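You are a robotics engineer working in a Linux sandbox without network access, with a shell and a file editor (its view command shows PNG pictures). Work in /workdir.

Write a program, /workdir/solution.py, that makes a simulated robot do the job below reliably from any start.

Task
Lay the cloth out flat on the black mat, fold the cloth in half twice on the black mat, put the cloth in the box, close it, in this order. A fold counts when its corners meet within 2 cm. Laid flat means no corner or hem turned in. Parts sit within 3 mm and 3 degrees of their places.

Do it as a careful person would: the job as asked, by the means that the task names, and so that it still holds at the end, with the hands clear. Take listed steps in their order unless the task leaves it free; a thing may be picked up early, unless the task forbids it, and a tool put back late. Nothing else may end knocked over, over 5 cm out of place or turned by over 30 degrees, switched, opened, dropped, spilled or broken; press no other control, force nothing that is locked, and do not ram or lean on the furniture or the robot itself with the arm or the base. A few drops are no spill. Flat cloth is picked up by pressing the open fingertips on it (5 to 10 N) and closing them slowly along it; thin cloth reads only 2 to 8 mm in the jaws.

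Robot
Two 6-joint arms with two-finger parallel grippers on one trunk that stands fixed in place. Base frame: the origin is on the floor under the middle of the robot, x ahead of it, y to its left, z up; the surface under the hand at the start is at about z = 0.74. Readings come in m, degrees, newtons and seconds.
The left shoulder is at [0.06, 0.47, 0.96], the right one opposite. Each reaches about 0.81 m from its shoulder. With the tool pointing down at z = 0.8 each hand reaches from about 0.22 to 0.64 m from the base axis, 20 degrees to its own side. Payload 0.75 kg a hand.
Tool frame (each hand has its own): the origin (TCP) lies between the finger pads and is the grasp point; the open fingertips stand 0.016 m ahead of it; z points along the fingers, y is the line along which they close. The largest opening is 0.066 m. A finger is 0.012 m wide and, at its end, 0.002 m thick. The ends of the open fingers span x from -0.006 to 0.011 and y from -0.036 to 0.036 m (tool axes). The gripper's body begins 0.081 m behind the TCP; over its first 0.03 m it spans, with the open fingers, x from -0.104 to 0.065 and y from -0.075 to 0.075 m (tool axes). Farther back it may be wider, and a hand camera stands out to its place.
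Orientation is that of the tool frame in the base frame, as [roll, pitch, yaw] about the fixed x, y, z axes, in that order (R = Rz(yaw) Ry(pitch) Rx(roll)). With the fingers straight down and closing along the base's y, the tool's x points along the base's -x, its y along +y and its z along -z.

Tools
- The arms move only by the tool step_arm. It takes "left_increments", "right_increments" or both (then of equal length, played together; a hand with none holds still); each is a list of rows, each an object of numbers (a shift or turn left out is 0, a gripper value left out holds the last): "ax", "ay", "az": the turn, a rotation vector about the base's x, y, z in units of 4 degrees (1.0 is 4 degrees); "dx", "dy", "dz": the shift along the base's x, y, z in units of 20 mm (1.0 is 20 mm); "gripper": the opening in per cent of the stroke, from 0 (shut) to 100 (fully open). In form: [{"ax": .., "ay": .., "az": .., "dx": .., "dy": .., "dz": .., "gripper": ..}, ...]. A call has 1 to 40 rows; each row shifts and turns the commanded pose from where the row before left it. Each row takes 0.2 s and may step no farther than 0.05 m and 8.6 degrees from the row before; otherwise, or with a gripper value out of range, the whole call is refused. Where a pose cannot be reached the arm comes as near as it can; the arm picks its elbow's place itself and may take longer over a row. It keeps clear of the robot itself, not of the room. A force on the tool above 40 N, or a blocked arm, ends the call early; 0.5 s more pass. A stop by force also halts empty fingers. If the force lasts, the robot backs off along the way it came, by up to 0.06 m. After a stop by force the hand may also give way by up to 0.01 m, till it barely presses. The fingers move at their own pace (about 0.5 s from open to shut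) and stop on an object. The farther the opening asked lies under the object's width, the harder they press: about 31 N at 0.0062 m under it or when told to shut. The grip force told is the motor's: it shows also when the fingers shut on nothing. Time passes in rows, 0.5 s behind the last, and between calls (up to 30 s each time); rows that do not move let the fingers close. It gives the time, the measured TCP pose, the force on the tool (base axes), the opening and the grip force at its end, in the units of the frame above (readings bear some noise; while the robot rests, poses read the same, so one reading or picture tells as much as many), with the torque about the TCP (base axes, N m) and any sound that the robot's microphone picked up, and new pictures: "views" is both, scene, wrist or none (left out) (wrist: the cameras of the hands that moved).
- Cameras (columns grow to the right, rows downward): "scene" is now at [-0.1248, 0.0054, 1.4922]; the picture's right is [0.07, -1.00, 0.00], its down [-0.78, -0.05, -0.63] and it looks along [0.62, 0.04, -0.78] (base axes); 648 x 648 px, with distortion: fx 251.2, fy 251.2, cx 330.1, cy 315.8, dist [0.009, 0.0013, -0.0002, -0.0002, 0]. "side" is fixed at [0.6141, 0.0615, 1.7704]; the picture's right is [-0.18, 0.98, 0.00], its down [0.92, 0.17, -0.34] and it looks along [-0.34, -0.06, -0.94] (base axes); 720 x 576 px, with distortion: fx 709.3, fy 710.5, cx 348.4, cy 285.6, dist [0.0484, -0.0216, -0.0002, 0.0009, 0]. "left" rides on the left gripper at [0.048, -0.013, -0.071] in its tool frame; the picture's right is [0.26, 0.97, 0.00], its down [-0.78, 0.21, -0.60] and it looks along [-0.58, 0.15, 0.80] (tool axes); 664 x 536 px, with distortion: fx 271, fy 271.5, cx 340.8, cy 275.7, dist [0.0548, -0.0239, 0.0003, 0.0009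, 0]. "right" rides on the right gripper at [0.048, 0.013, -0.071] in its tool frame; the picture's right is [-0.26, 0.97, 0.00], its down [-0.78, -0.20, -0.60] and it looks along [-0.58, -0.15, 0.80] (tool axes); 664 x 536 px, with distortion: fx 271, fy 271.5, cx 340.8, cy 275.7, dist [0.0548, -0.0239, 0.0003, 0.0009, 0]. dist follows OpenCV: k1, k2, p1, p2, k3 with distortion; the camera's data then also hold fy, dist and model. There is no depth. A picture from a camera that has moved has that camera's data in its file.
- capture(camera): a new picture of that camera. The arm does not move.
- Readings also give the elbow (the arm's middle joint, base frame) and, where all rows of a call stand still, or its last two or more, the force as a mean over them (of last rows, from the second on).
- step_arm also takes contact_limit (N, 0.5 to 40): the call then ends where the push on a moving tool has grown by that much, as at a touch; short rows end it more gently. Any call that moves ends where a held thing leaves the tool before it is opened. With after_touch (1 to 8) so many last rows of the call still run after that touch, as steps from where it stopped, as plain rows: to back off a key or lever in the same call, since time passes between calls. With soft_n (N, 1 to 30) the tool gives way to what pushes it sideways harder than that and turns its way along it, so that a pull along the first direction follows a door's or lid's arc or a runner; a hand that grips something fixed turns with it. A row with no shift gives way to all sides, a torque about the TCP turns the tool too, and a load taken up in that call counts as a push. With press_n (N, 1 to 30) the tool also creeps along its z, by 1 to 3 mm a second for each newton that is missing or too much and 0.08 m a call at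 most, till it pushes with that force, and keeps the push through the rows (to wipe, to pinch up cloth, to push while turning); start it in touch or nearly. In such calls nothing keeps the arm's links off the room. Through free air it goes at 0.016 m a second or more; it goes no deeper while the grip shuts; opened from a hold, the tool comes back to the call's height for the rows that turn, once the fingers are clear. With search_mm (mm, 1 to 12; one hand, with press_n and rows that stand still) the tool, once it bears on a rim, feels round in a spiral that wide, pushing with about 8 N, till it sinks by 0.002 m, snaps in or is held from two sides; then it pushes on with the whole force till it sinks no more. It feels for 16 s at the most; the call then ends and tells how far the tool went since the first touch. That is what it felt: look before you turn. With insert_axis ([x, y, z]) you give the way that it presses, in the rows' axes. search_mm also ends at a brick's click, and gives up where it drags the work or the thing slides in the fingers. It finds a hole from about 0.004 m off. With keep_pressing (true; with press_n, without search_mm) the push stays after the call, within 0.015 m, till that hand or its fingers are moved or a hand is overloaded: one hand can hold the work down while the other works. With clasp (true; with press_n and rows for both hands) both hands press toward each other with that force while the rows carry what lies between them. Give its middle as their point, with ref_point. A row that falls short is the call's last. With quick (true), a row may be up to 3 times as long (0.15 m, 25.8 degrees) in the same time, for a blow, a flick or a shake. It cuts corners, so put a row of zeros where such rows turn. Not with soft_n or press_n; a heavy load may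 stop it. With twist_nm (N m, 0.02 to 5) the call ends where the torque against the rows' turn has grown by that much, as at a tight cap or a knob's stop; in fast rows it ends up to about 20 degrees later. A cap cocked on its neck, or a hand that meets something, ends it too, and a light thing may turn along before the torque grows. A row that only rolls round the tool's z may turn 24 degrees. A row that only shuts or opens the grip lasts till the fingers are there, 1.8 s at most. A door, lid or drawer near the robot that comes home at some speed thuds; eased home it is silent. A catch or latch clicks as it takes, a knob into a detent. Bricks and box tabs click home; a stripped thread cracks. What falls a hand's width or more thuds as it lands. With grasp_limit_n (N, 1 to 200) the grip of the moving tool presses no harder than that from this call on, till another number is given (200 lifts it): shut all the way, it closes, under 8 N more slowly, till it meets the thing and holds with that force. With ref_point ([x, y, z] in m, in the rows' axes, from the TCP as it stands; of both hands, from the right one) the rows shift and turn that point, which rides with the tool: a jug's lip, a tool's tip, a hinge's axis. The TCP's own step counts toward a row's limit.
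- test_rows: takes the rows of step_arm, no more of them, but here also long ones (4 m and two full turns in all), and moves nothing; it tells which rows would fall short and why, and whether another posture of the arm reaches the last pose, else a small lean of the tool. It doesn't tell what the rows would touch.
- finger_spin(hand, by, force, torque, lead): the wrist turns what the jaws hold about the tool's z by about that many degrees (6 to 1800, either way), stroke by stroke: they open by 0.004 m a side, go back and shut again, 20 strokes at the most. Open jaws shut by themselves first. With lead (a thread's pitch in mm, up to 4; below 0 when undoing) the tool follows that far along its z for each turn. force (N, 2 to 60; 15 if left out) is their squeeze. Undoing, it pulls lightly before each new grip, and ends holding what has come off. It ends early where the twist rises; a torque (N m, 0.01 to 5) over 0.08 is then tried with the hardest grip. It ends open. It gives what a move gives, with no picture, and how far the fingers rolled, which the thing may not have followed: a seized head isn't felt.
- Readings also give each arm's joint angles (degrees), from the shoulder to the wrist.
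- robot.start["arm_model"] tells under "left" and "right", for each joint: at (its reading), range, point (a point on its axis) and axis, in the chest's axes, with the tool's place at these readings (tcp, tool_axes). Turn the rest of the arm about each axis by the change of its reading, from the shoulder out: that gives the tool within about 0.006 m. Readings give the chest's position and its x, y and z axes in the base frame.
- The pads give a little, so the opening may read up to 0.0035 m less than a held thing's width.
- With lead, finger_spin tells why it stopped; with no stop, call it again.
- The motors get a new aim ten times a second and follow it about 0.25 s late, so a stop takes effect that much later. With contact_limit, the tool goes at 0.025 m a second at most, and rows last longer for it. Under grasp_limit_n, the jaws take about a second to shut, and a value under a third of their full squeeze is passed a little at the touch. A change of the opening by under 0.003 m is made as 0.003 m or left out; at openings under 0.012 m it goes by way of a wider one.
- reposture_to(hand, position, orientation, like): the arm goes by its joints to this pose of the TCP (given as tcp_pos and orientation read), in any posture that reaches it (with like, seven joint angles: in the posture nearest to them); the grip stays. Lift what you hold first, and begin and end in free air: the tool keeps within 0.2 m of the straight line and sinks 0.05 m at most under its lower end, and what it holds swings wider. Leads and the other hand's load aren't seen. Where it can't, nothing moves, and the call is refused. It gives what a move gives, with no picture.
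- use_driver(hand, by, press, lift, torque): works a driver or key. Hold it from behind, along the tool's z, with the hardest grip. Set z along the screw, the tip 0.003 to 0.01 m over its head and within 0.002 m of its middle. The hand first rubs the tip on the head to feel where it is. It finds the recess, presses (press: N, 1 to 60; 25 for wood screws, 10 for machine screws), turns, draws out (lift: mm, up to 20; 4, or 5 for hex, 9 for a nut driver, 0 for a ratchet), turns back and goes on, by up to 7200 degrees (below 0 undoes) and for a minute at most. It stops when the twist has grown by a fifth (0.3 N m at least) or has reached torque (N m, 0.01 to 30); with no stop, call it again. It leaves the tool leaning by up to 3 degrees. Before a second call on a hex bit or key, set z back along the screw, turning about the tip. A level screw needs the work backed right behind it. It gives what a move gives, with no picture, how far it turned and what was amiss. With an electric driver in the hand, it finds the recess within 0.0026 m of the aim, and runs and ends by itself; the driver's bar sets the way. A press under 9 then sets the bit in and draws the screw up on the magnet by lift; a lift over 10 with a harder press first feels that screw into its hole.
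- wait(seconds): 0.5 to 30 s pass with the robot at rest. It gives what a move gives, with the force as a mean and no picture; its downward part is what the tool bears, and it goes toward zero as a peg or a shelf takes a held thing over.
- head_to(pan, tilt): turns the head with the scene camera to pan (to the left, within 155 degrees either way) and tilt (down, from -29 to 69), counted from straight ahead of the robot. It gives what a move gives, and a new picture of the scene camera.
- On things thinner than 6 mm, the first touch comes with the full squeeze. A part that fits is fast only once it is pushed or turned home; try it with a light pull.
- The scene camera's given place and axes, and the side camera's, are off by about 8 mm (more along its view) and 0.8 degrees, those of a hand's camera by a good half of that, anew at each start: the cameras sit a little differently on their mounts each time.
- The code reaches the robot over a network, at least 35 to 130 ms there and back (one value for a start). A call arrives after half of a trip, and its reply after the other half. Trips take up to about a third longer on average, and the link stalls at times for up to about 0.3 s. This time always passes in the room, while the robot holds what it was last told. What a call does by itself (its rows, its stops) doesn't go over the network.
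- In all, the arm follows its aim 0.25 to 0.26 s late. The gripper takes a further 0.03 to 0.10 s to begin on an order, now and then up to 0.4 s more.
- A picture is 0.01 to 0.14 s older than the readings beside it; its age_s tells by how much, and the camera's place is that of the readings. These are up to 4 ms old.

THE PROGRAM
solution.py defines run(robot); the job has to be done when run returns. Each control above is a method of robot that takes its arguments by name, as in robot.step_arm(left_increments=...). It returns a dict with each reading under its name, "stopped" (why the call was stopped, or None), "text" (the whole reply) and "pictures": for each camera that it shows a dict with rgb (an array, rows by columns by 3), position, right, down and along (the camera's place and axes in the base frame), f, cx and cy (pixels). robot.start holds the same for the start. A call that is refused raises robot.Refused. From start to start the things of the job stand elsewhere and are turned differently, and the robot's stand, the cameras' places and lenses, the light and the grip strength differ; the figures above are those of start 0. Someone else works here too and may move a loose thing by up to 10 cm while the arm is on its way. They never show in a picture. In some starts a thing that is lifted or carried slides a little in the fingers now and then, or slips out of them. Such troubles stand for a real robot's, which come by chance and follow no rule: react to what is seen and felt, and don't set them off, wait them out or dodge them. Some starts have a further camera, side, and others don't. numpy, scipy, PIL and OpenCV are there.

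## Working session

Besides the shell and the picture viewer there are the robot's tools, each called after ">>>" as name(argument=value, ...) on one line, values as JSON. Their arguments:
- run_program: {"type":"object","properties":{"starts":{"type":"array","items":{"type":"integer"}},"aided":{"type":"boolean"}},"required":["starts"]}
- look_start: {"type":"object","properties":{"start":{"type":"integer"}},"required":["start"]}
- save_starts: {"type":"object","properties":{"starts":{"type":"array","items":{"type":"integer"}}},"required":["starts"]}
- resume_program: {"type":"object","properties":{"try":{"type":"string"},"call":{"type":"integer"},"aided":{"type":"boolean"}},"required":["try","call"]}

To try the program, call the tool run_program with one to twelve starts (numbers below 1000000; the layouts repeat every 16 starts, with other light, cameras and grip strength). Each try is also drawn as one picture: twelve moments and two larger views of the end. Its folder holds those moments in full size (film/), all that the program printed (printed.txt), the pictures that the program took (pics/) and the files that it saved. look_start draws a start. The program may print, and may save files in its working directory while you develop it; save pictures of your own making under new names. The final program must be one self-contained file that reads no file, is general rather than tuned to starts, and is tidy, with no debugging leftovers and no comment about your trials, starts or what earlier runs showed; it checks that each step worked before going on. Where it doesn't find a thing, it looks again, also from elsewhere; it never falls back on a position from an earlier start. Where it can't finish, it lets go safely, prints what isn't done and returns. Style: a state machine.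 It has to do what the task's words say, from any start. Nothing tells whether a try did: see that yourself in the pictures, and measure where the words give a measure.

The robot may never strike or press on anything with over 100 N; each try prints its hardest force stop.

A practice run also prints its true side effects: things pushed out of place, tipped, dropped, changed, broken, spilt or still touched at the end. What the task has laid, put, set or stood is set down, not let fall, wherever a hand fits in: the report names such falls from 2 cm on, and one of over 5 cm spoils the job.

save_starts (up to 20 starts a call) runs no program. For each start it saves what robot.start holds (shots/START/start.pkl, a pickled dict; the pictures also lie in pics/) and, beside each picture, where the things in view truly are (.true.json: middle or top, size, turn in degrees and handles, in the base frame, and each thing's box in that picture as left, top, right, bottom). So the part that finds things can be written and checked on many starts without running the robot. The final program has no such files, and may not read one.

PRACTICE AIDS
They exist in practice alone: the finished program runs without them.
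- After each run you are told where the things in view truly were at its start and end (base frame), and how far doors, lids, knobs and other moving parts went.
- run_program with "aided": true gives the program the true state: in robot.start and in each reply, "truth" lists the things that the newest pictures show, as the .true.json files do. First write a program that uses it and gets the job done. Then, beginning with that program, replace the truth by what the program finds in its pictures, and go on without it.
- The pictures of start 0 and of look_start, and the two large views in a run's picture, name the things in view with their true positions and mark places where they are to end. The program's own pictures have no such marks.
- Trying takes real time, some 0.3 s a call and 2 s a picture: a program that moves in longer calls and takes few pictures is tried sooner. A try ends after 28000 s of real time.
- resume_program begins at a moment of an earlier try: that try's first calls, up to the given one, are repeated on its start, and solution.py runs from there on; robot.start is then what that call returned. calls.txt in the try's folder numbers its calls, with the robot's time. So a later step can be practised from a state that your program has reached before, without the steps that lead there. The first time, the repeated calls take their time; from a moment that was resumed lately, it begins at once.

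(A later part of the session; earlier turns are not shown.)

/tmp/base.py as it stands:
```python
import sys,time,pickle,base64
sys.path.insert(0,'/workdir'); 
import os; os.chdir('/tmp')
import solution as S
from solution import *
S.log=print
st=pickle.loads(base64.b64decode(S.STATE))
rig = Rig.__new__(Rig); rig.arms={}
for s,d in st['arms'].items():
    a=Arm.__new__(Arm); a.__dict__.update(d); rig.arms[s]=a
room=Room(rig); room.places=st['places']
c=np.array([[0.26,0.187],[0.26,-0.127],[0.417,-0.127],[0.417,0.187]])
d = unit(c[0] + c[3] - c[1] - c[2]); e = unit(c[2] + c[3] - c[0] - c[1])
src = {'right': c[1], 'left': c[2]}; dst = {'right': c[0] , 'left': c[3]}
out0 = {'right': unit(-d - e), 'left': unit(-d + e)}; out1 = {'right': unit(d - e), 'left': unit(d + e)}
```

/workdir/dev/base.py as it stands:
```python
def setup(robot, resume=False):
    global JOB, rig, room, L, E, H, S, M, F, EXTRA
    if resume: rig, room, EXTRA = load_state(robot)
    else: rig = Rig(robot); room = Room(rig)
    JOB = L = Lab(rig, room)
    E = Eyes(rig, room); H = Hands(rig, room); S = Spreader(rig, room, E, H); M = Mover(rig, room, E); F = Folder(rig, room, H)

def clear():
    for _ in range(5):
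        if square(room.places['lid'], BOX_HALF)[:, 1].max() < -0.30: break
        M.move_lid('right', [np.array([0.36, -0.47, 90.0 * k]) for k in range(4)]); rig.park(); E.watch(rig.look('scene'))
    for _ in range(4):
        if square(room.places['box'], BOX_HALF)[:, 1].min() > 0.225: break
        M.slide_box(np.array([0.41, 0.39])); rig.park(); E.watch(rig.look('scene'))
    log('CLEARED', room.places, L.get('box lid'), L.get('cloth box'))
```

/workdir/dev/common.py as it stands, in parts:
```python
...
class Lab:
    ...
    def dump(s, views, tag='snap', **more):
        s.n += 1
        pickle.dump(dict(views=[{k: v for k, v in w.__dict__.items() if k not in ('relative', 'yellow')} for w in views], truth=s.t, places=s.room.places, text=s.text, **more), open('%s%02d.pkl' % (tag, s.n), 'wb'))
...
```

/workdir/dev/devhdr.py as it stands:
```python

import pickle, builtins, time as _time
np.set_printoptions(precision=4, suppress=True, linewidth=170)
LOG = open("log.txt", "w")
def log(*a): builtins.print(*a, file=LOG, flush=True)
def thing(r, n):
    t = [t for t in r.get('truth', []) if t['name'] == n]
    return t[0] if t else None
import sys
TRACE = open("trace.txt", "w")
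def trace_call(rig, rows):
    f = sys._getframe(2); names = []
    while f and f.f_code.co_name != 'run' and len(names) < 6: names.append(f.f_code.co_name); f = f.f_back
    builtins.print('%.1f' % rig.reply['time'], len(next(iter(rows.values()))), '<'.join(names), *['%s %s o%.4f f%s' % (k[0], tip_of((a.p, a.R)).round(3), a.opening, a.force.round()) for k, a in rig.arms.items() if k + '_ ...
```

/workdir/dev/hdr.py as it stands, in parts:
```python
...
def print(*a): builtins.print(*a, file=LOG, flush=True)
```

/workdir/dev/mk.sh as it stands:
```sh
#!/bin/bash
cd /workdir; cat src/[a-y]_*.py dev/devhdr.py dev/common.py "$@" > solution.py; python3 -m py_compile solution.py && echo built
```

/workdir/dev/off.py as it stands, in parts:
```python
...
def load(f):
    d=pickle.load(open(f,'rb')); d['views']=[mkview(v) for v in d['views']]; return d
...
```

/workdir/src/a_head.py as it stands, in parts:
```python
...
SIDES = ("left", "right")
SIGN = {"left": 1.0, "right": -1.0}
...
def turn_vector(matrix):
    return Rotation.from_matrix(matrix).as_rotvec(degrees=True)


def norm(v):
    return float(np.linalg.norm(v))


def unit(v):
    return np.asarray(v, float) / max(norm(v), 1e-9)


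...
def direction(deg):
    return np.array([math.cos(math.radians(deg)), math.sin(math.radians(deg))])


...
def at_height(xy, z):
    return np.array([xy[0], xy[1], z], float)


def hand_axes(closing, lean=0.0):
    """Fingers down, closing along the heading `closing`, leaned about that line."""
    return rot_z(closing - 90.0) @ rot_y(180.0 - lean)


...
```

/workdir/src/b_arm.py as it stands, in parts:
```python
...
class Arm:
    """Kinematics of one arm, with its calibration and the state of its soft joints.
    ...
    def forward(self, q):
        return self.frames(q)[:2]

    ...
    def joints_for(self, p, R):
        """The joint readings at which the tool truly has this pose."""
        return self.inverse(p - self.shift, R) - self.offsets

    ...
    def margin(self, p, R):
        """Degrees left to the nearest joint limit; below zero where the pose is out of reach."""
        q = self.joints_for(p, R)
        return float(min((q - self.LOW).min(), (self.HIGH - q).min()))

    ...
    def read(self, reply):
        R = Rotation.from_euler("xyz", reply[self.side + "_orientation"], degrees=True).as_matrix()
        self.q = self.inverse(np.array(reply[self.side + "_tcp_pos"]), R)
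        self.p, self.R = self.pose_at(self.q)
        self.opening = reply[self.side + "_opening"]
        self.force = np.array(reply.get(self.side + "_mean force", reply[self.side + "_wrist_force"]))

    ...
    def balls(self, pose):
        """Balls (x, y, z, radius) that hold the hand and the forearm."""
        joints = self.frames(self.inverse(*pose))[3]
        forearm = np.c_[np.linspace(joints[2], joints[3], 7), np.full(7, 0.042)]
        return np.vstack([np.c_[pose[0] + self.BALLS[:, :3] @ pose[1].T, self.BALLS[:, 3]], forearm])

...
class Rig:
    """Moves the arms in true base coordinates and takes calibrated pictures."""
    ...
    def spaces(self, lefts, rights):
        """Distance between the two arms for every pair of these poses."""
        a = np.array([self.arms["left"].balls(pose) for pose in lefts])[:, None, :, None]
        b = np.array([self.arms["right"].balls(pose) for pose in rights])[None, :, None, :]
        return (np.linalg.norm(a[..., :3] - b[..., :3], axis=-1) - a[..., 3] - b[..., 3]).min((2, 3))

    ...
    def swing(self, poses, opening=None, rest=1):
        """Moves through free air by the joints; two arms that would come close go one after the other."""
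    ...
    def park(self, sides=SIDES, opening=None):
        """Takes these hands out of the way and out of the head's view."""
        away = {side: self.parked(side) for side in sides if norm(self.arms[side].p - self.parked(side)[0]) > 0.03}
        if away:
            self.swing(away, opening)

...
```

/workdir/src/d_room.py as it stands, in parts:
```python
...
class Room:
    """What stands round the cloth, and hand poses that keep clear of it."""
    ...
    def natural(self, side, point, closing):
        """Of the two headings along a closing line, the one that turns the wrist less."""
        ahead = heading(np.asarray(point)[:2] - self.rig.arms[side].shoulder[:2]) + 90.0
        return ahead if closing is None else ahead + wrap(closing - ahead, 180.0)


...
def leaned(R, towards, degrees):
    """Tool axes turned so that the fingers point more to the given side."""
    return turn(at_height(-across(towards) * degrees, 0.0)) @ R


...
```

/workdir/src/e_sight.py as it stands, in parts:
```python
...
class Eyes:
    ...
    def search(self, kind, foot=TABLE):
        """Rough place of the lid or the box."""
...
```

```bash
cd /workdir; cat dev/common.py dev/fold.py; cat src/c_rigid.py
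```

```text
def save_state(rig, room, tag='state', extra=None):
    arms = {}
    for s, a in rig.arms.items():
        d = dict(a.__dict__); d['lens'] = {k: v for k, v in a.lens.items() if k != 'rgb'}; arms[s] = d
    pickle.dump(dict(arms=arms, scene=rig.scene_error, places=room.places, extra=extra, t=rig.reply['time']), open(tag + '.pkl', 'wb'))
    log('SAVED', tag, 'time', rig.reply['time'])

def load_state(robot):
    import base64
    st = pickle.loads(base64.b64decode(STATE))
    rig = Rig.__new__(Rig); rig.robot = robot; rig.arms = {}; rig.scene_error = st['scene']; rig.stopped = ''
    for s, d in st['arms'].items():
        a = Arm.__new__(Arm); a.push = 0.0; a.__dict__.update(d); rig.arms[s] = a
    rig.take(robot.wait(seconds=0.5))
    for a in rig.arms.values(): a.rebase()
    room = Room(rig); room.places = st['places']
    return rig, room, st['extra']

def topview(view, centre, half=0.06, px=400, z=0.742):
    g = np.stack(np.meshgrid(np.linspace(half, -half, px), np.linspace(half, -half, px), indexing='ij'), -1).reshape(-1, 2) + np.asarray(centre)[:2]
    v, seen = sample(view, view.rgb, np.c_[g, np.full(len(g), z)])
    return (v * seen[:, None]).reshape(px, px, 3)[..., ::-1].astype(np.uint8).copy()

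SHOTS = []
def shot(im, text=''):
    im = im.copy(); cv2.putText(im, text, (4, 18), 0, 0.6, (0, 0, 255), 2); SHOTS.append(im); cv2.imwrite('shot%02d.png' % len(SHOTS), im)
def mosaic(views,c,half=0.21,px=420,z=0.743):
    g=np.stack(np.meshgrid(np.linspace(half,-half,px),np.linspace(half,-half,px),indexing='ij'),-1).reshape(-1,2)+c
    P=np.c_[g,np.full(len(g),z)]; best=np.full(len(g),1e9); out=np.zeros((len(g),3))
    for v in views:
        im=balanced(v); val,seen=sample(v,im,P); gain=2.9/np.median(im[yellowness(v)>0.3][:,0]) if (yellowness(v)>0.3).sum()>50 else 1
        cost=np.linalg.norm(P[:,:2]-v.C[:2],axis=1)+(5 if v.name=='scene' else 0); cost[~seen]=1e9
        k=cost<best; out[k]=val[k]*gain; best[k]=cost[k]
    return np.clip(out*72,0,255).reshape(px,px,3)[...,::-1].astype(np.uint8).copy(), lambda p:(int((half-(p[1]-c[1]))/(2*half)*px),int((half-(p[0]-c[0]))/(2*half)*px))

class Lab:
    def __init__(s, rig, room):
        s.rig, s.room = rig, room; s.n = 0; s.t = None; s.oc = np.zeros((4, 3)); s.text = ''
        s.aided = 'truth' in rig.robot.start
    def get(s, name):
        if not s.aided: return None
        for cam in ('side', 'scene'):
            try: t = thing(s.rig.robot.capture(camera=cam), name)
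            except s.rig.robot.Refused: continue
            if t: return t
    def truth(s, text=''):
        t = s.t = s.get('cloth')
        if not t: return
        s.oc = oc = np.array(t['own_corners'])
        log('TRUTH', text, 't=%.0f' % s.rig.reply['time'], 'open', t['lies_open'], 'top', t['top_z'], 'sides', [round(1000 * norm(oc[i] - oc[i - 1])) for i in range(4)], 'max', round(1000 * max(norm(a - b) for a in oc for b in oc)), t['own_corners'])
        return oc
    def dump(s, views, tag='snap', **more):
        s.n += 1
        pickle.dump(dict(views=[{k: v for k, v in w.__dict__.items() if k not in ('relative', 'yellow')} for w in views], truth=s.t, places=s.room.places, text=s.text, **more), open('%s%02d.pkl' % (tag, s.n), 'wb'))
    def record(s, o):
        s.truth('look %d %s' % (s.n + 1, s.text)); s.dump(o.views)
        lo, hi = o.points.min(0), o.points.max(0)
        im, s.px = mosaic(o.views, (lo + hi) / 2, max(0.14, (hi - lo).max() / 2 + 0.03), 480)
        if s.t:
            for i, p in enumerate(s.oc): cv2.circle(im, s.px(p), 2, (0, 0, 255), -1); cv2.putText(im, str(i), (s.px(p)[0] + 4 + 9 * (i % 2), s.px(p)[1] + 12 * (i // 2)), 0, 0.45, (255, 255, 255), 1)
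        shot(im, '%d %s %.2f' % (s.n, s.text, s.t['lies_open'] if s.t else -1)); s.last = len(SHOTS)
    def mark(s, points, colour=(0, 255, 0)):
        im = SHOTS[s.last - 1]
        for p in points: cv2.circle(im, s.px(p), 9, colour, 2)
        cv2.imwrite('shot%02d.png' % s.last, im)
    def label(s, p):
        d = np.linalg.norm(s.oc[:, :2] - p, axis=1); return 'c%d/%dmm' % (d.argmin(), 1000 * d.min())
    def chosen(s, tips, grips):
        log('CHOSEN', [(k, s.label(t.point), round(t.doubt, 1)) for k, t in tips.items()], [(round(g.closing), round(lean_of(g.pose)), round(g.cost)) for g in grips]); s.mark([t.point for t in tips.values()])
    def hung(s, span):
        log('SPAN', round(span, 3), [s.rig.arms[k].opening for k in SIDES])
    def side_shot(s, text):
        shot(s.rig.look('scene').rgb[130:430, 190:490, ::-1].repeat(2, 0).repeat(2, 1), text)
    def close_up(s, side, text):
        a = s.rig.arms[side]; v = s.rig.look(side); u = v.project(tip_of((a.p, a.R)))[0].astype(int)
        shot(cv2.resize(v.rgb[u[1] - 150:u[1] + 150, u[0] - 150:u[0] + 150, ::-1], None, fx=1.6, fy=1.6), text)

def _tips(s, text, routes):
    s.truth(text + ' ' + str({k: tip_of(s.rig.arms[k].pose_at(s.rig.arms[k].q)).round(4).tolist() for k in routes}))
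    for k in routes: s.close_up(k, text)
Lab.tips = _tips
def corner_report(o, sq, text):
    if not JOB.t: return
    rows = []
    for k in range(4):
        i = int(np.linalg.norm(JOB.oc[:, :2] - sq.corners[k], axis=1).argmin()); d = sq.corners[k] - JOB.oc[i, :2]
        rows.append('k%d=c%d in%.0f lat%.0f z%.0f b%.0f' % (k, i, 1000 * d @ sq.outward[k], 1000 * d @ across(sq.outward[k]), 1000 * (JOB.oc[i, 2] - TABLE), 1000 * sq.blunt[k]))
    log('CORNERS', text, ' | '.join(rows))
    ims = [mosaic(o.views, p - u * 0.025, 0.05, 240)[0] for p, u in zip(sq.corners, sq.outward)]
    shot(np.vstack([np.hstack([ims[3], ims[2]]), np.hstack([ims[0], ims[1]])]), text)
def mid_fold(L, mode, way=-1, inset=0.012, opening=0.05, press=7.0, release='plain'):
    rig, room, h = L.rig, L.room, L.h
    c = quad(Outline(L.views)); m = {'left': (c[0] + c[3]) / 2, 'right': (c[1] + c[2]) / 2}; u = unit(m['left'] - m['right'])
    if mode == 'along':
        G = {k: room.grip(k, m[k] - u * SIGN[k] * inset, heading(u) + 90, opening, leeway=0) for k in SIDES}
    else:
        G = {k: room.grip(k, m[k] - u * SIGN[k] * (opening / 2 - 0.005), heading(u), opening, leeway=0) for k in SIDES}
    log('GRIPS', {k: (round(g[0]), round(g[2])) for k, g in G.items()})
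    ok = h.pinch(G, opening); log('PINCH', ok, [rig.arms[k].opening for k in SIDES])
    if not ok: h.let_go(SIDES); return False
    d = h.span(); rot = wrap(90 - heading(h.tip('left') - h.tip('right'))); mid = (h.tip('left') + h.tip('right')) / 2
    for k in SIDES: h.closing[k] += rot
    yc = mid[1]; x1 = 0.30 if way < 0 else 0.455; x0 = x1 - way * 0.20
    h.carry({k: [at_height(h.tip(k), 0.84), [x0, yc + d / 2 * SIGN[k], 0.915]] for k in SIDES}, step=0.015)
    L.truth('hang'); L.side_shot('hang')
    h.carry({k: [[a, yc + d / 2 * SIGN[k], z] for a, z in ((x0 + way * 0.03, 0.875), (x1 - way * 0.04, 0.775), (x1, 0.76))] for k in SIDES}, step=0.015)
    L.truth('low')
    poses = {k: L.upright(k, [x1, yc + d / 2 * SIGN[k], TABLE]) for k in SIDES}
    if release == 'plain':
        rig.go({k: raised(p, 0.010) for k, p in poses.items()}); h.let_go(SIDES, 0.05)
    else:
        h.touch_down(poses, 6.0); slide(rig, {k: np.zeros(2) for k in SIDES}, (0.003, 0.05), 6.0)
        h.keep_going({k: [raised((rig.arms[k].p, rig.arms[k].R), 0.08)] for k in SIDES}, step=0.015)
    return True


def lean_away(L, side, away, deg, lift=0.008):
    a = L.rig.arms[side]; R = turn(at_height(across(away) * deg, 0)) @ a.R
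    return L.h.tip(side) + UP * lift - R @ [0.002, 0, TIP], R

def second_fold(L, bite=0.035, way=-1):
    rig, room, h = L.rig, L.room, L.h
    c = quad(Outline(L.views)); near, far = (c[0] + c[1]) / 2, (c[2] + c[3]) / 2; v = unit(far - near)
    op = bite + 0.008
    gl = room.grip('left', near + v * (bite - op / 2), heading(v), op, leeway=0)
    gr = room.grip('right', far - v * 0.006, heading(v) + 90, 0.05, leeway=0)
    log('GRIPS', gl[0], gl[2], gr[0], gr[2])
    rig.park(); h.closing['right'] = gr[2]
    rig.swing({'right': raised(gr[1], 0.08)}, 0.05); h.touch_down({'right': gr[1]}); h.shut(['right'])
    for deg in range(0, 50, 5):
        pose = lean_away(L, 'right', unit(v + across(v) * -1.0), deg)
        if room.apart({'right': pose, 'left': gl[1]}) > 0.015: break
    log('lean', deg, rig.arms['right'].margin(*pose), room.apart({'right': pose, 'left': gl[1]}), rig.arms['right'].opening)
    h.keep_going({'right': [pose]}); h.closing['left'] = gl[2]
    close_up(L, 'right', 'fold edge')
    gather(L, 'left', near, v, bite, 0.002, extra=2); close_up(L, 'left', 'open edge')
    log('PINCH', [rig.arms[k].opening for k in SIDES]); pass
    pair_land(L, way); return True

def pair_poses(L, tips, closings, near=None):
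    """reachable poses with both fingertips at tips, the hands clear of each other"""
    room = L.room; options = {}
    for k in SIDES:
        arm = L.rig.arms[k]; options[k] = []
        for lean in (0, 12, 24, 36, 48):
            for az in (range(0, 360, 30) if lean else (0,)):
                R = turn(at_height(-across(direction(az)) * lean, 0)) @ hand_axes(closings[k]); p = tips[k] - R @ [0.002, 0, TIP]
                if arm.margin(p, R) > 3 and room.clearance(p, R) > 0.008:
                    options[k].append((lean + (0.6 * norm(turn_vector(R @ near[k][1].T)) if near else 0), (p, R)))
    pairs = sorted(((a[0] + b[0], {'left': a[1], 'right': b[1]}) for a in options['left'] for b in options['right']), key=lambda x: x[0])
    for cost, poses in pairs:
        if room.apart(poses) > 0.018: return poses
    raise Trouble('no pair')

def pair_land(L, way, y=-0.06):
    rig, room, h = L.rig, L.room, L.h
    T = {k: h.tip(k) for k in SIDES}; mid = (T['left'] + T['right']) / 2
    yaw = wrap(90 - heading(T['left'] - T['right'])); x1 = 0.31 if way < 0 else 0.46; x0 = x1 - way * 0.2
    last = {k: (rig.arms[k].p.copy(), rig.arms[k].R.copy()) for k in SIDES}
    def go(*steps):
        nonlocal last
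        B = []
        for at, a in steps:
            last = pair_poses(L, {k: np.asarray(at) + rot_z(a) @ ((T[k] - mid) * [1, 1, 0]) for k in SIDES}, {k: h.closing[k] + a for k in SIDES}, last); B.append(last)
        log('leans', [[round(lean_of(b[k])) for k in SIDES] for b in B])
        h.keep_going({k: [b[k] for b in B] for k in SIDES}, step=0.015, twist=4); log('held', [rig.arms[k].opening for k in SIDES], h.span(), rig.stopped)
    go((mid + [0, 0, 0.04], 0), (mid + [0, 0, 0.18], 0)); L.truth('up'); pass
    go(*[((1 - t) * (mid + [0, 0, 0.18]) + t * np.array([x0, y, 0.92]), yaw * t) for t in (0.25, 0.5, 0.75, 1)]); L.truth('hang'); L.side_shot('hang')
    go(([x0 + way * 0.03, y, 0.88], yaw), ([x1 - way * 0.04, y, 0.78], yaw), ([x1, y, 0.757], yaw)); L.truth('low')
    h.let_go(SIDES, 0.04)

def gather(L, side, edge, v, bite, thick, force=7.0, gap=0.008, still=1.0, extra=0.0, rows=12, least=0, film=False):
    """edge pinch: the inner finger rests on the stack, the outer one sweeps along the mat"""
    rig, room, h = L.rig, L.room, L.h; a = rig.arms[side]
    op = bite + gap; mid = edge + v * (bite - op / 2)
    closing = room.natural(side, mid, heading(v)); base = room.pose(side, at_height(mid, TABLE), closing, op, least=least); h.closing[side] = closing
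    def pose(o, base):
        tilt = math.degrees(math.asin(min(0.25, thick / max(o + 0.002, 1e-3)))) + extra
        R = turn(at_height(-across(v) * tilt, 0)) @ base[1]
        tip = tip_of(base) + at_height(v * (op - o) / 2 * still, 0)
        return tip - R @ [0.002, 0, TIP], R
    first = raised(pose(op, base), thick / 2)
    rig.swing({side: raised(first, 0.07)}, op, rest=0); h.touch_down({side: first}, force)
    dz = a.p[2] - pose(op, base)[0][2]; log('  down', round(dz * 1000, 1), a.force, round(lean_of(base)))
    todo = list(np.r_[np.linspace(op, 0, rows + 1)[1:], 0, 0])
    if film:
        close_up(L, side, 'down')
        for part in (todo[:4], todo[4:8]):
            rig.play({side: [(a.joints_for(*raised(pose(o, base), dz)), o, force) for o in part]}, contact=True); close_up(L, side, '%.3f' % a.opening)
        todo = todo[8:]
    for _ in range(8):
        if rig.play({side: [(a.joints_for(*raised(pose(o, base), dz)), o, force) for o in todo]}, contact=True): break
        log('   stop', rig.stopped[:70], a.opening); todo = [o for o in todo if o < a.opening] or [0, 0]
    log('  gathered', a.opening, ((a.p - raised(pose(0, base), dz)[0]) * 1000).round(1))

def try_lift(L, side, text, up=0.07):
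    rig, h = L.rig, L.h; a = rig.arms[side]; here = (a.p.copy(), a.R.copy()); o = [a.opening]
    for z in (0.02, up):
        h.keep_going({side: [raised(here, z)]}, step=0.012); o.append(a.opening)
    log('RESULT', text, o)
    close_up(L, side, text)
    h.keep_going({side: [raised(here, 0.004)]}, step=0.015)
    rig.play({side: [(a.goal, o, 0) for o in (0.01, 0.02, 0.03, 0.04, 0.04)]}); h.keep_going({side: [raised(here, 0.08)]})

def close_up(L, side, text):
    v = L.rig.look(side); u = v.project(L.h.tip(side))[0].astype(int)
    shot(cv2.resize(v.rgb[u[1] - 130:u[1] + 110, u[0] - 150:u[0] + 150, ::-1], None, fx=1.5, fy=1.5), text)

def stow(L, point, out, bite, length, diagonal=False):
    rig, room, h = L.rig, L.room, L.h
    gather(L, 'left', point, -out, bite, 0.004, extra=2); close_up(L, 'left', 'held')
    box = room.places['box']; v = min([direction(box[2] + 45 * diagonal + 90 * k) for k in range(4)], key=lambda v: abs(wrap(heading(v) - heading(out))))
    top = TABLE + BOX_HEIGHT + length + 0.03
    h.carry({'left': [at_height(h.tip('left')[:2] - out * 0.05, 0.82), at_height(h.tip('left')[:2] - out * 0.09, top)]}, step=0.015); L.truth('hang'); L.side_shot('hang %.4f' % rig.arms['left'].opening)
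    h.closing['left'] += wrap(heading(v) - heading(out))
    b = box[:2]; s0 = -(length + bite) / 2 - 0.005; s1 = s0 + length + 0.015
    h.carry({'left': [at_height(b + v * (s0 + 0.02), top), at_height(b + v * (s0 + 0.01), 0.745 + length + 0.01)]}, step=0.015); L.truth('over')
    h.carry({'left': [at_height(b + v * s, z) for s, z in ((s0 + 0.03, 0.745 + length - 0.02), (s1 - 0.025, 0.785), (s1, 0.762))]}, step=0.012, without=('box',)); L.truth('low')
    h.let_go(['left'], 0.025); return True

# ---------------------------------------------------------------- box and lid in pictures

def mat_colour(view):
    """Median colour of the dark, grey pixels on the table."""
    xs, ys = np.meshgrid(np.linspace(0.26, 0.8, 50), np.linspace(-0.55, 0.55, 90))
    values, seen = sample(view, view.rgb, np.c_[xs.ravel(), ys.ravel(), np.full(xs.size, TABLE)])
    values = values[seen & (values.max(1) - values.min(1) < 0.3 * values.max(1))]
    if len(values) < 20:
        return np.full(3, 70.0)
    return np.median(values[values.sum(1) <= np.percentile(values.sum(1), 45)], axis=0)


def balanced(view):
    """The picture in units of the mat's colour."""
    if not hasattr(view, "relative"):
        view.relative = (view.rgb / np.maximum(mat_colour(view), 8.0)).astype(np.float32)
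    return view.relative


def sample(view, image, points):
    """Values of the image at these points in space, and which of them are in plain view."""
    pixels = view.project(points)
    height, width = view.free.shape
    seen = ((np.asarray(points).reshape(-1, 3) - view.C) @ view.R[:, 2] > 0.02)
    seen &= (pixels > 1).all(1) & (pixels < [width - 2, height - 2]).all(1)
    pixels = np.where(seen[:, None], pixels, 0.0)
    seen &= view.free[pixels[:, 1].astype(int), pixels[:, 0].astype(int)]
    planes = [image] if image.ndim == 2 else [image[..., k] for k in range(image.shape[2])]
    values = [ndimage.map_coordinates(plane, pixels.T[::-1], order=1, output=float) for plane in planes]
    return (values[0] if image.ndim == 2 else np.stack(values, 1)), seen


def score_image(view, kind):
    """Near 1 on the lid or the box, near 0 on the mat."""
    im = balanced(view)
    if kind == "lid":
        return np.clip((im[..., 2] - np.maximum(im[..., 0], 0.8 * im[..., 1]) - 0.15) / 1.0, 0, 1.6)
    return np.clip(im.min(2) - 0.8 * (im.max(2) - im.min(2)) - 0.6, 0, 2.0)


def block(kind, place, foot=TABLE):
    """Corners of the lid's plate or of the box."""
    heights = LID_PLATE if kind == "lid" else (0.0, BOX_HEIGHT)
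    return np.array([at_height(c, foot + z) for z in heights for c in square(np.asarray(place), BOX_HALF)])


def trace(view, score, vertices, reach, pose=None):
    """Edge points near the outline of a block: (normalised point, first vertex, second vertex)."""
    C, R = view.C, view.R
    if pose is not None:
        view.C, view.R = pose
    ring = ConvexHull(view.project(vertices)).vertices
    middle = view.project(vertices.mean(0))[0]
    found = [np.zeros((0, 4))]
    offsets = np.arange(-reach, reach + 0.01, 0.5)
    smooth = cv2.GaussianBlur(np.minimum(score, 1.0) if reach > 5 else score, (0, 0), 0.6 + reach / 30)
    for a, b in zip(ring, np.roll(ring, -1)):
        upright = norm(vertices[a] - vertices[b]) < 0.1
        in_shadow = max(a, b) < 4 and norm(vertices[4] - vertices[0]) > 0.02
        if upright or in_shadow:
            continue
        along = np.linspace(0.06, 0.94, 24)[:, None]
        points = vertices[a] + (vertices[b] - vertices[a]) * along
        _, seen = sample(view, smooth, points)
        pixels = view.project(points)
        normals = np.array([unit(across(t)) for t in np.gradient(pixels, axis=0)])
        normals *= np.sign(((pixels - middle) * normals).sum(1))[:, None]
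        line = pixels[:, None] + normals[:, None] * offsets[None, :, None]
        at = [line[..., 1], line[..., 0]]
        drop = -np.gradient(ndimage.map_coordinates(smooth, at, order=1, mode="nearest"), axis=1)
        drop *= ndimage.map_coordinates(view.free.astype(np.uint8), at, order=0)
        for i in np.flatnonzero(seen):
            k = int(drop[i].argmax())
            near = slice(max(0, k - 4), k + 5)
            if drop[i, near].sum() > 0.2 and 0 < k < len(offsets) - 1:
                weights = np.maximum(drop[i, near] - 0.3 * drop[i, k], 0)
                edge = pixels[i] + normals[i] * (weights @ offsets[near] / weights.sum())
                found.append(np.r_[view.normalised(edge)[0], a, b][None])
    view.C, view.R = C, R
    return np.vstack(found)


def misfit(pose, vertices, edge, f):
    """Distances in pixels from traced edge points to the block's edges."""
    c = (vertices - pose[0]) @ pose[1]
    lines = np.cross(c[edge[:, 2].astype(int)], c[edge[:, 3].astype(int)])
    return f * ((lines[:, :2] * edge[:, :2]).sum(1) + lines[:, 2]) / np.hypot(lines[:, 0], lines[:, 1])


def lock_on(view, kind, place):
    """Traces a block's outline although the camera's pose is only roughly known."""
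    score, vertices = score_image(view, kind), block(kind, place)
    reaches = (48, 24, 10, 4) if view.q is not None else (4,)
    shift = np.zeros(6)

    def pose(x):
        return view.C + x[:3] / 1000, turn(x[3:]) @ view.R

    for reach in reaches:
        edge = trace(view, score, vertices, reach, pose(shift))
        if len(edge) < 16:
            return edge[:0]
        spread = max(0.5, reach / 8)
        shift = least_squares(lambda x: np.r_[misfit(pose(x), vertices, edge, view.f) / spread, x[:3] / 30, x[3:] / 6],
                              shift, loss="cauchy").x
    return edge[np.abs(misfit(pose(shift), vertices, edge, view.f)) < 1.2]


def fit_place(views, kind, place, reaches, foot=TABLE):
    """The place (x, y, yaw) of the lid or box that fits calibrated views, and how much of its outline agrees."""
    place = np.array(place, float)
    scores = [score_image(view, kind) for view in views]
    scale = np.array([0.001, 0.001, 0.5])

    def errors(x):
        vertices = block(kind, place + x * scale, foot)
        return np.concatenate([misfit((v.C, v.R), vertices, e, v.f) for v, e in zip(views, edges)])

    for reach in reaches:
        edges = [trace(v, s, block(kind, place, foot), reach) for v, s in zip(views, scores)]
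        if sum(map(len, edges)) < 16:
            return place, 0
        step = least_squares(lambda x: np.r_[errors(x) / max(0.5, reach / 6), x / 50], np.zeros(3), loss="cauchy").x
        good = int((np.abs(errors(step)) < 1.5).sum())
        place = place + step * scale
    return place, good


def search_block(view, kind, foot=TABLE):
    """Rough place of the lid or the box anywhere on the table, or None."""
    cell = 0.006
    xs, ys = np.meshgrid(np.arange(0.06, 0.96, cell), np.arange(-0.78, 0.78, cell), indexing="ij")
    height = foot + (LID_PLATE[1] if kind == "lid" else BOX_HEIGHT / 2)
    values, seen = sample(view, np.minimum(score_image(view, kind), 1.0), np.c_[xs.ravel(), ys.ravel(), np.full(xs.size, height)])
    top = (values * seen).reshape(xs.shape).astype(np.float32)
    grid = np.stack(np.meshgrid(*[np.arange(-36, 37) * cell] * 2, indexing="ij"), -1)
    allowed = (xs > 0.24) & (xs < 0.78) & (np.abs(ys) < 0.58)
    best = (0.0, None)
    for yaw in np.arange(0, 90, 5.0):
        u, v = grid @ direction(yaw), grid @ across(direction(yaw))
        means = [cv2.filter2D(top, -1, (k / k.sum()).astype(np.float32)) for k in
                 [(np.abs(u) < 0.104) & (np.abs(v) < 0.104)] +
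                 [(np.abs(a - 0.135) < 0.02) & (np.abs(b) < 0.108) for a, b in ((u, v), (-u, v), (v, u), (-v, u))]]
        around = np.sort(means[1:], axis=0)
        contrast = (means[0] - 0.2 * around[3] - 0.5 * around[2] - 0.15 * (around[1] + around[0])) * allowed
        k = np.unravel_index(contrast.argmax(), contrast.shape)
        if contrast[k] > best[0]:
            best = (contrast[k], np.array([xs[k], ys[k], yaw]))
    return best[1] if best[0] > 0.3 else None


def handle_heading(views, place, foot=TABLE):
    """Heading of the lid's handle: its top is lighter than what lies close around it."""
    lengthwise = np.r_[-0.026:-0.0139:7j, 0.014:0.026:7j]
    contrasts = []
    for yaw in (place[2], place[2] + 90.0):
        u, v = direction(yaw), across(direction(yaw))
        total = 0.0
        for view in views:
            light = np.log(view.rgb.mean(2) + 4.0)
            lines = [sample(view, light, [at_height(place[:2] + a * u + b * v, foot + LID_HEIGHT) for a in lengthwise])
                     for b in (-0.013, -0.004, 0.004, 0.013)]
            seen = np.all([line[1] for line in lines], axis=0)
            total += ((lines[1][0] + lines[2][0] - lines[0][0] - lines[3][0]) * seen).sum()
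        contrasts.append(total)
    return place[2] + 90.0 * int(np.argmax(contrasts))


def calibrate(rig, sightings, places):
    """Fits the arms' and cameras' errors, and the places of box and lid, to their outlines.

    sightings are (kind, view); returns the places and, for each sighting, whether it agrees.
    """
    joint, mount, base = [1.2, 0.7, 0.7, 2.0, 2.0, 2.0], [4, 4, 7, 0.5, 0.5, 0.5], [7, 5, 3]
    spread = np.r_[joint, mount, base, joint, mount, base, [8, 8, 12, 0.9, 0.9, 0.9], [60, 60, 15] * 2]

    def apply(x):
        x = x * spread
        rig.arms["left"].correct(x[:15])
        rig.arms["right"].correct(x[15:30])
        rig.scene_error = x[30:36]
        return {kind: places[kind] + y * [0.001, 0.001, 1] for kind, y in (("lid", x[36:39]), ("box", x[39:]))}

    def errors(x):
        blocks = {kind: block(kind, place) for kind, place in apply(x).items()}
        return [misfit(rig.pose_of(view), blocks[kind], edge, view.f) for (kind, view), edge in zip(sightings, edges)]

    def solve(x, scale):
        return least_squares(lambda x: np.concatenate(errors(x) + [x * 0.7]), x, loss="cauchy", f_scale=scale, max_nfev=15).x

    x = np.zeros(len(spread))
    apply(x)
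    edges = [lock_on(rig.place_view(view), kind, places[kind])[::2]
             if view.name in ("scene", NEAREST_HAND[kind]) else np.zeros((0, 4)) for kind, view in sightings]
    for scale in (15.0, 4.0, 1.5):
        x = solve(x, scale)
    for reach, scale in ((16, 2.0), (7, 1.0), (4, 0.8)):
        found = apply(x)
        edges = [trace(rig.place_view(view), score_image(view, kind), block(kind, found[kind]), min(reach, 16 if view.q is not None else 4))
                 for kind, view in sightings]
        x = solve(x, scale)
    agrees = [int((np.abs(e) < 1.0).sum()) >= max(14, 0.6 * len(e)) for e in errors(x)]
    found = apply(x)
    rig.take(rig.reply)
    return found, agrees
```

```bash
cd /workdir; grep -l test_rows dev/*.py old/*/* 2>/dev/null; grep -h -i "would meet" runs/059_start*/log.txt | cut -c1-330 | head; ls runs/059_start13; grep -E "SAVED|SQUARE|GRIPS2|PINCH" runs/059_start13/log.txt | tail -14 | cut -c1-200
```

```text
dev/e1.py
dev/e27.py
   STOP t=400 row 1 (row 1: the arm would meet the other arm; short by 0.004 m and 0.0 degrees)
   STOP t=364 row 2 (row 2: the arm would meet the other arm; short by 0.02 m and 0.0 degrees)
   STOP t=455 row 2 (row 2: the arm would meet the other arm; short by 0.018 m and 0.0 degrees)
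   STOP t=456 row 1 (row 1: the arm would meet the other arm; short by 0.008 m and 1.0 degrees)
calls.txt
f1.pkl
film
film.png
flat.pkl
log.txt
pics
printed.txt
shot01.png
shot02.png
shot03.png
shot04.png
shot05.png
shot06.png
shot07.png
shot08.png
shot09.png
shot10.png
shot11.png
shot12.png
shot13.png
shot14.png
shot15.png
shot16.png
shot17.png
shot18.png
snap01.pkl
snap02.pkl
snap03.pkl
snap04.pkl
snap05.pkl
snap06.pkl
snap07.pkl
snap08.pkl
solution.py
sq.pkl
stowed.pkl
trace.txt
  PINCH {'left': (0.0019, 0), 'right': (0.0, 24)}
SQUARE [277. 314. 270. 236.] skew 12 share 0.716 ragged 28 blunt [21.  7. 16.  3.]
  PINCH {'left': (0.0015, 0), 'right': (0.0011, 24)}
SQUARE [311. 318. 311. 310.] skew 2 share 1.000 ragged 3 blunt [7. 9. 3. 2.]
SAVED sq time 263.1
SQUARE [311. 317. 311. 312.] skew 5 share 1.003 ragged 3 blunt [5. 9. 4. 3.]
SQUARE [310. 318. 309. 313.] skew 4 share 1.004 ragged 4 blunt [4. 8. 2. 2.]
SQUARE [310. 319. 311. 313.] skew 4 share 1.005 ragged 3 blunt [4. 8. 2. 1.]
SAVED flat time 340.8
  PINCH {'left': (0.0022, 0), 'right': (0.0022, 0)}
SQUARE [315. 164. 304. 158.] skew 3 share 0.508 ragged 7 blunt [ 7. 14.  4.  4.]
SAVED f1 time 381.0
GRIPS2 [(90, 12), (90, 6)]
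SAVED stowed time 407.6
```

```bash
cd /workdir; cat dev/e27.py; tail -22 runs/059_start13/trace.txt | head -3; grep -B3 -A1 "would meet" runs/059_start13/trace.txt | cut -c1-250; grep -n "40[01]\.[0-9]" runs/059_start13/calls.txt | cut -c1-400 | head -5
```

```text
def run(robot):
    global JOB
    rig, room, _ = load_state(robot); rig.park(opening=0.05)
    out = []
    target = np.array([0.45, 0.10, 1.12])
    for lean, cam in ((0, (0.25, -0.17, 1.17)), (60, (0.22, -0.12, 1.10))):
        eye = np.array(cam); z = unit(target + UP * 0.06 - eye); z = unit(z - UP * 0.45); x = unit(UP - z * z[2]); R = np.c_[x, np.cross(z, x), z]
        pose = (eye, R); log('margin', rig.arms['right'].margin(*pose)); rig.swing({'right': pose}, 0.066)
        for roll in range(-150, 151, 30):
            pose = (target, rot_z(-44) @ rot_y(180 - lean) @ rot_z(roll)); rig.swing({'left': pose}, rest=2)
            a = rig.arms['left']
            for cam_name in ('right', 'scene'):
                v = rig.look(cam_name); out.append((dict(v.__dict__), a.p.copy(), a.R.copy(), a.q.copy()))
        rig.park()
    pickle.dump(out, open('hull.pkl', 'wb'))
    for cl, cr in ((180, 0), (0, 180), (90, 90), (90, 0), (45, 45), (135, 45), (45, 135), (0, 0)):
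        poses = {'left': (np.array([0.33, 0.15, 0.9]), hand_axes(cl)), 'right': (np.array([0.33, -0.10, 0.9]), hand_axes(cr))}
        rig.swing(poses)
        r = robot.test_rows(left_increments=[dict(dy=-0.25)] * 40)
        log(cl, cr, r['text'][:400])
    rig.park()
426.3 6 follow<release<slide_box l [0.549 0.174 0.871] o0.0296 f[-2.  2. -3.] 
429.3 12 swing<park<find<take_lid<move_lid l [0.309 0.418 1.022] o0.0296 f[ 5. -2.  2.] 
431.7 9 swing<views_from<find<take_lid<move_lid r [ 0.362 -0.482  0.998] o0.0400 f[-5.  0. -1.] 
394.8 4 rub<drag<twice<guard<cloth_part r [ 0.427 -0.016  0.744] o0.0359 f[-11.  -8.   8.] 
395.8 2 rub<drag<twice<guard<cloth_part r [ 0.434 -0.019  0.744] o0.0359 f[-10.  -7.   7.] 
399.6 15 swing<twice<guard<cloth_part l [0.27  0.02  0.846] o0.0359 f[-2.  6.  2.] 
400.4 4 follow<go<twice<guard<cloth_part l [0.274 0.009 0.83 ] o0.0359 f[-2.  2.  1.] row 1 (row 1: the arm would meet the other arm; short by 0.004 m and 0.0 degrees)
402.2 4 let_go<guard<cloth_part l [0.275 0.008 0.83 ] o0.0400 f[-1.  3.  0.] r [ 0.441 -0.023  0.744] o0.0400 f[-6. -4.  3.] 
278:278 400.4 s step_arm
```

```bash
cd /workdir; cat > dev/e38.py <<'E'
def run(robot):
    rig = Rig(robot); room = Room(rig); rnd = np.random.default_rng(1); out = []
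    def row(a, b):
        d = (b[0] - a[0]) / 0.02; w = turn_vector(b[1] @ a[1].T) / 4
        return dict(zip(("dx", "dy", "dz", "ax", "ay", "az"), map(float, np.r_[d, w])))
    here = {k: rig.arms[k].forward(rig.arms[k].q) for k in SIDES}
    n = 0
    while len(out) < 700 and n < 200000:
        n += 1
        c = np.array([rnd.uniform(0.3, 0.45), rnd.uniform(-0.1, 0.1), rnd.uniform(0.85, 0.95)])
        u = at_height(direction(rnd.uniform(0, 180)), rnd.normal(0, 0.3)); u = unit(u)
        R = {k: leaned(hand_axes(room.natural(k, c, None) + rnd.uniform(-150, 150)), direction(rnd.uniform(0, 360)), rnd.uniform(0, 25)) for k in SIDES}
        def poses(d): return {k: (c + u * SIGN[k] * d / 2, R[k]) for k in SIDES}
        ds = np.arange(0.32, 0.0, -0.005); sp = np.array([rig.spaces([poses(d)['left']], [poses(d)['right']])[0, 0] for d in ds[::2]])
        if sp[0] < 0.06 or sp.min() > -0.02: continue
        d0 = ds[::2][np.argmax(sp < 0.06) - 1]; dd = d0 - 0.004 * np.arange(0, 30)
        if min(rig.arms[k].margin(*poses(d)[k]) for k in SIDES for d in (dd[0], dd[-1])) < 4: continue
        mid = {k: (poses(d0)[k][0] + [0, 0.12 * SIGN[k], 0.05], R[k]) for k in SIDES}
        half = {k: ((here[k][0] + mid[k][0]) / 2 + [0, 0.08 * SIGN[k], 0], hand_axes(90)) for k in SIDES}
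        seq = [here, half, mid] + [poses(d) for d in dd]
        try: r = robot.test_rows(**{k + '_increments': [row(a[k], b[k]) for a, b in zip(seq, seq[1:])] for k in SIDES})
        except robot.Refused as e: log('ref', e); continue
        out.append(dict(seq=seq, text=r['text']))
        if len(out) < 4: log(r['text'][:900])
    for a in rig.arms.values(): a.lens = None
    pickle.dump(dict(out=out, arms={k: a.__dict__ for k, a in rig.arms.items()}), open('coll.pkl', 'wb'))
E
dev/mk.sh dev/base.py dev/e38.py
```

```text
built
```

>>> run_program(starts=[0], aided=true)

```text
start 0: the program ran to its end; ended at 46 s after 700 calls; force stops 0; side effects: none; picture: runs/060_start0/film.png
truly, at the start (base frame, m): cloth middle [0.454, 0.008, 0.764], its own corners [[0.368, 0.081, 0.741], [0.45, -0.004, 0.741], [0.454, -0.095, 0.751], [0.493, 0.087, 0.741]], 21% lying open; box top [0.416, 0.294, 0.744], turned -4.0 degrees; cloth box middle [0.416, 0.294, 0.77], turned -4.0 degrees; box lid middle [0.383, -0.254, 0.759], turned 94.0 degrees
truly, at the end (base frame, m): cloth middle [0.454, 0.008, 0.764], its own corners [[0.368, 0.081, 0.741], [0.45, -0.004, 0.741], [0.454, -0.095, 0.751], [0.493, 0.087, 0.741]], 21% lying open; box top [0.416, 0.294, 0.744], turned -4.0 degrees; cloth box middle [0.416, 0.294, 0.77], turned -4.0 degrees; box lid middle [0.383, -0.254, 0.759], turned 94.0 degrees
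```

```bash
cd /workdir; cut -c1-900 runs/060_start0/log.txt | head -20
```

```text
every row is in reach
every row is in reach
every row is in reach
```

```bash
cd /workdir; python3 - <<'E'
import pickle,collections,re
d=pickle.load(open('runs/060_start0/coll.pkl','rb'))
c=collections.Counter(re.sub(r'[\d.]+','#',o['text'])[:110] for o in d['out'])
for k,v in c.most_common(8): print(v,k)
for o in [o for o in d['out'] if 'meet' in o['text']][:3]: print(o['text'][:700]); print()
E
```

```text
573 every row is in reach
66 left hand would fall short: row #, #, #, #, #, #, #, #, #, #, #, #, #, #, #, #, #, #, #, #, #, #, #, #, #, #, 
60 right hand would fall short: row #, #, #, #, #, #, #, #, #, #, #, #, #, #, #, #, #, #, #, #, #, #, #, #, #, #,
1 left hand would fall short: row #, #, # (row #: the arm would meet the robot's body; short by # m and # degree
left hand would fall short: row 3, 4, 5 (row 3: the arm would meet the robot's body; short by 0.03 m and 0.0 degrees; another posture of the arm reaches the last pose)

left hand would fall short: row 2, 3, 4, 5, 6, 7, 8, 9, 10, 11, 12, 13, 14, 15, 16, 17, 18, 19, 20, 21, 22, 23, 24, 25, 26, 27, 28, 29, 30, 31, 32 (row 2: joint 6 at its end (1 is at the shoulder); short by 0.013 m and 20.0 degrees; another posture of the arm reaches the last pose)
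right hand would fall short: row 2, 3, 4, 5, 6, 7, 8, 9, 10, 11, 12, 13, 14, 15, 16, 17, 18 (row 2: the arm would meet the robot's body; short by 0.01 m and 2.0 degrees; another posture of the arm reaches the last pose)
```

```bash
cd /workdir; cat > dev/e38.py <<'E'
def run(robot):
    rig = Rig(robot); room = Room(rig); rnd = np.random.default_rng(1); out = []
    def row(a, b):
        d = (b[0] - a[0]) / 0.02; w = turn_vector(b[1] @ a[1].T) / 4
        return dict(zip(("dx", "dy", "dz", "ax", "ay", "az"), map(float, np.r_[d, w])))
    def rand_R(k, c): return leaned(hand_axes(room.natural(k, c, None) + rnd.uniform(-140, 140)), direction(rnd.uniform(0, 360)), rnd.uniform(0, 20))
    rig.park(); l, r = rig.arms['left'], rig.arms['right']
    for i in range(22):
        while True:
            c = np.array([rnd.uniform(0.36, 0.45), rnd.uniform(-0.1, 0.0), 0.9]); pose = (c, rand_R('right', c))
            if r.margin(*pose) > 4: break
        rig.swing({'right': pose}, 0.04); B = r.balls((r.p, r.R)); here = l.forward(l.aim); got = 0
        for n in range(400):
            u = unit(at_height(direction(rnd.uniform(60, 200)), rnd.normal(0, 0.35))); R = rand_R('left', c); off = rnd.normal(0, 0.02, 3)
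            A = l.balls((c + off + u * 0.2, R))[:-7]; ds = np.arange(0.34, 0.0, -0.004)
            sp = (np.linalg.norm((A[None, :, :3] + (ds - 0.2)[:, None, None] * u)[:, :, None] - B[:, :3], axis=-1) - A[:, 3, None] - B[:, 3]).min((1, 2))
            if sp[0] < 0.06 or sp.min() > -0.02: continue
            dd = ds[np.argmax(sp < 0.055) - 1] - 0.004 * np.arange(0, 30)
            if min(l.margin(c + off + u * d, R) for d in (dd[0], dd[-1])) < 4 or (c + off + u * dd[0])[0] < 0.25: continue
            q1 = l.joints_for(c + off + u * dd[0] + [0, 0.1, 0.03], R)
            seq = [here] + [l.forward(l.q + (q1 - l.q) * t) for t in (0.33, 0.66, 1)] + [(c + off + u * d, R) for d in dd]
            try: t = robot.test_rows(left_increments=[row(a, b) for a, b in zip(seq, seq[1:])])
            except robot.Refused as e: log('ref', e); continue
            out.append(dict(seq=seq, text=t['text'], right=(r.p.copy(), r.R.copy()), right_aim=r.forward(r.aim))); got += 1
            if got == 16: break
    for a in rig.arms.values(): a.lens = None
    pickle.dump(dict(out=out, arms={k: a.__dict__ for k, a in rig.arms.items()}), open('coll.pkl', 'wb'))
E
dev/mk.sh dev/base.py dev/e38.py
```

```text
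built
```

>>> run_program(starts=[0], aided=true)

```text
start 0: the program ran to its end; ended at 117 s after 375 calls; force stops 0; side effects: none; picture: runs/061_start0/film.png
truly, at the start (base frame, m): cloth middle [0.454, 0.008, 0.764], its own corners [[0.368, 0.081, 0.741], [0.45, -0.004, 0.741], [0.454, -0.095, 0.751], [0.493, 0.087, 0.741]], 21% lying open; box top [0.416, 0.294, 0.744], turned -4.0 degrees; cloth box middle [0.416, 0.294, 0.77], turned -4.0 degrees; box lid middle [0.383, -0.254, 0.759], turned 94.0 degrees
truly, at the end (base frame, m): cloth middle [0.454, 0.008, 0.764], its own corners [[0.368, 0.081, 0.741], [0.45, -0.004, 0.741], [0.454, -0.095, 0.751], [0.493, 0.087, 0.741]], 21% lying open; box top [0.416, 0.294, 0.744], turned -4.0 degrees; cloth box middle [0.416, 0.294, 0.77], turned -4.0 degrees; box lid middle [0.383, -0.254, 0.759], turned 94.0 degrees
```

```bash
cd /workdir; python3 - <<'E'
import pickle,collections,re
d=pickle.load(open('runs/061_start0/coll.pkl','rb'))
c=collections.Counter(re.sub(r'[\d.]+','#',re.sub(r'row [\d, ]+\(','(',o['text']))[:110] for o in d['out'])
for k,v in c.most_common(8): print(v,k)
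for o in [o for o in d['out'] if 'other arm' in o['text']][:3]: print(o['text'][:700]); print()
E
```

```text
209 every row is in reach
123 left hand would fall short: (row #: the arm would meet the other arm; short by # m and # degrees; no clear pos
19 left hand would fall short: (row #: the arm would meet the other arm; short by # m and # degrees; another post
1 left hand would fall short: (row #: the arm would meet the robot's body; short by # m and # degrees; another p
left hand would fall short: row 29, 30, 31, 32, 33 (row 29: the arm would meet the other arm; short by 0.005 m and 0.0 degrees; another posture of the arm reaches the last pose)

left hand would fall short: row 22, 23, 24, 25, 26, 27, 28, 29, 30, 31, 32, 33 (row 22: the arm would meet the other arm; short by 0.006 m and 0.0 degrees; no clear posture reaches the last pose from here; it does with the tool turned by [-10.0, -11.0, 4.0] degrees about the base axes)

left hand would fall short: row 30, 31, 32, 33 (row 30: the arm would meet the other arm; short by 0.007 m and 0.0 degrees; no clear posture reaches the last pose from here; it does with the tool turned by [-9.0, -11.0, -3.0] degrees about the base axes)
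```

```bash
cd /workdir; cat > dev/fitcoll.py <<'E'
import pickle,re,numpy as np
exec(open('src/a_head.py').read()); exec(open('src/b_arm.py').read())
d=pickle.load(open('runs/061_start0/coll.pkl','rb'))
A={}
for k,v in d['arms'].items(): a=Arm.__new__(Arm); a.__dict__.update(v); A[k]=a
hit=[];free=[]
for o in d['out']:
    m=re.search(r'row (\d+): the arm would meet the other arm',o['text'])
    if m:
        n=int(m.group(1))
        if n>5: hit.append((o['seq'][n-1],o['right']))
    elif 'every' in o['text']: free.append((o['seq'][-1],o['right']))
def sp(l,r,who=False):
    a=A['left'].balls(l)[:,None]; b=A['right'].balls(r)[None]
    g=np.linalg.norm(a[...,:3]-b[...,:3],axis=-1)-a[...,3]-b[...,3]
    return (g.min(),np.unravel_index(g.argmin(),g.shape)) if who else g.min()
if __name__=='__main__':
    h=np.array([sp(*x) for x in hit]); f=np.array([sp(*x) for x in free])
    print(len(h),np.percentile(h*1000,[0,5,25,50,75,95,100]).round(),len(f),np.percentile(f*1000,[0,5,25,50,75,95,100]).round())
    for x in sorted(hit,key=lambda x:-sp(*x))[:15]: print(sp(*x,True))
E
python3 dev/fitcoll.py
```

```text
142 [-51. -36. -26. -17.  -6.   4.  11.] 209 [-59. -50. -42. -35. -27. -15.  -4.]
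(np.float64(0.01097473108795314), (np.int64(5), np.int64(9)))
(np.float64(0.007237139087633404), (np.int64(0), np.int64(4)))
(np.float64(0.006502520570698896), (np.int64(0), np.int64(9)))
(np.float64(0.004495572589953083), (np.int64(21), np.int64(5)))
(np.float64(0.004405872224565725), (np.int64(9), np.int64(5)))
(np.float64(0.004142016317000376), (np.int64(9), np.int64(5)))
(np.float64(0.0039033900806191082), (np.int64(5), np.int64(9)))
(np.float64(0.0038929195372849404), (np.int64(5), np.int64(8)))
(np.float64(0.0032473003503638784), (np.int64(9), np.int64(5)))
(np.float64(0.0028855089817382135), (np.int64(7), np.int64(1)))
(np.float64(0.002676214528711876), (np.int64(4), np.int64(5)))
(np.float64(0.002282072197961109), (np.int64(9), np.int64(5)))
(np.float64(0.0015095698376271435), (np.int64(9), np.int64(5)))
(np.float64(0.0013465185311958006), (np.int64(0), np.int64(5)))
(np.float64(0.0009364701973381684), (np.int64(5), np.int64(4)))
```

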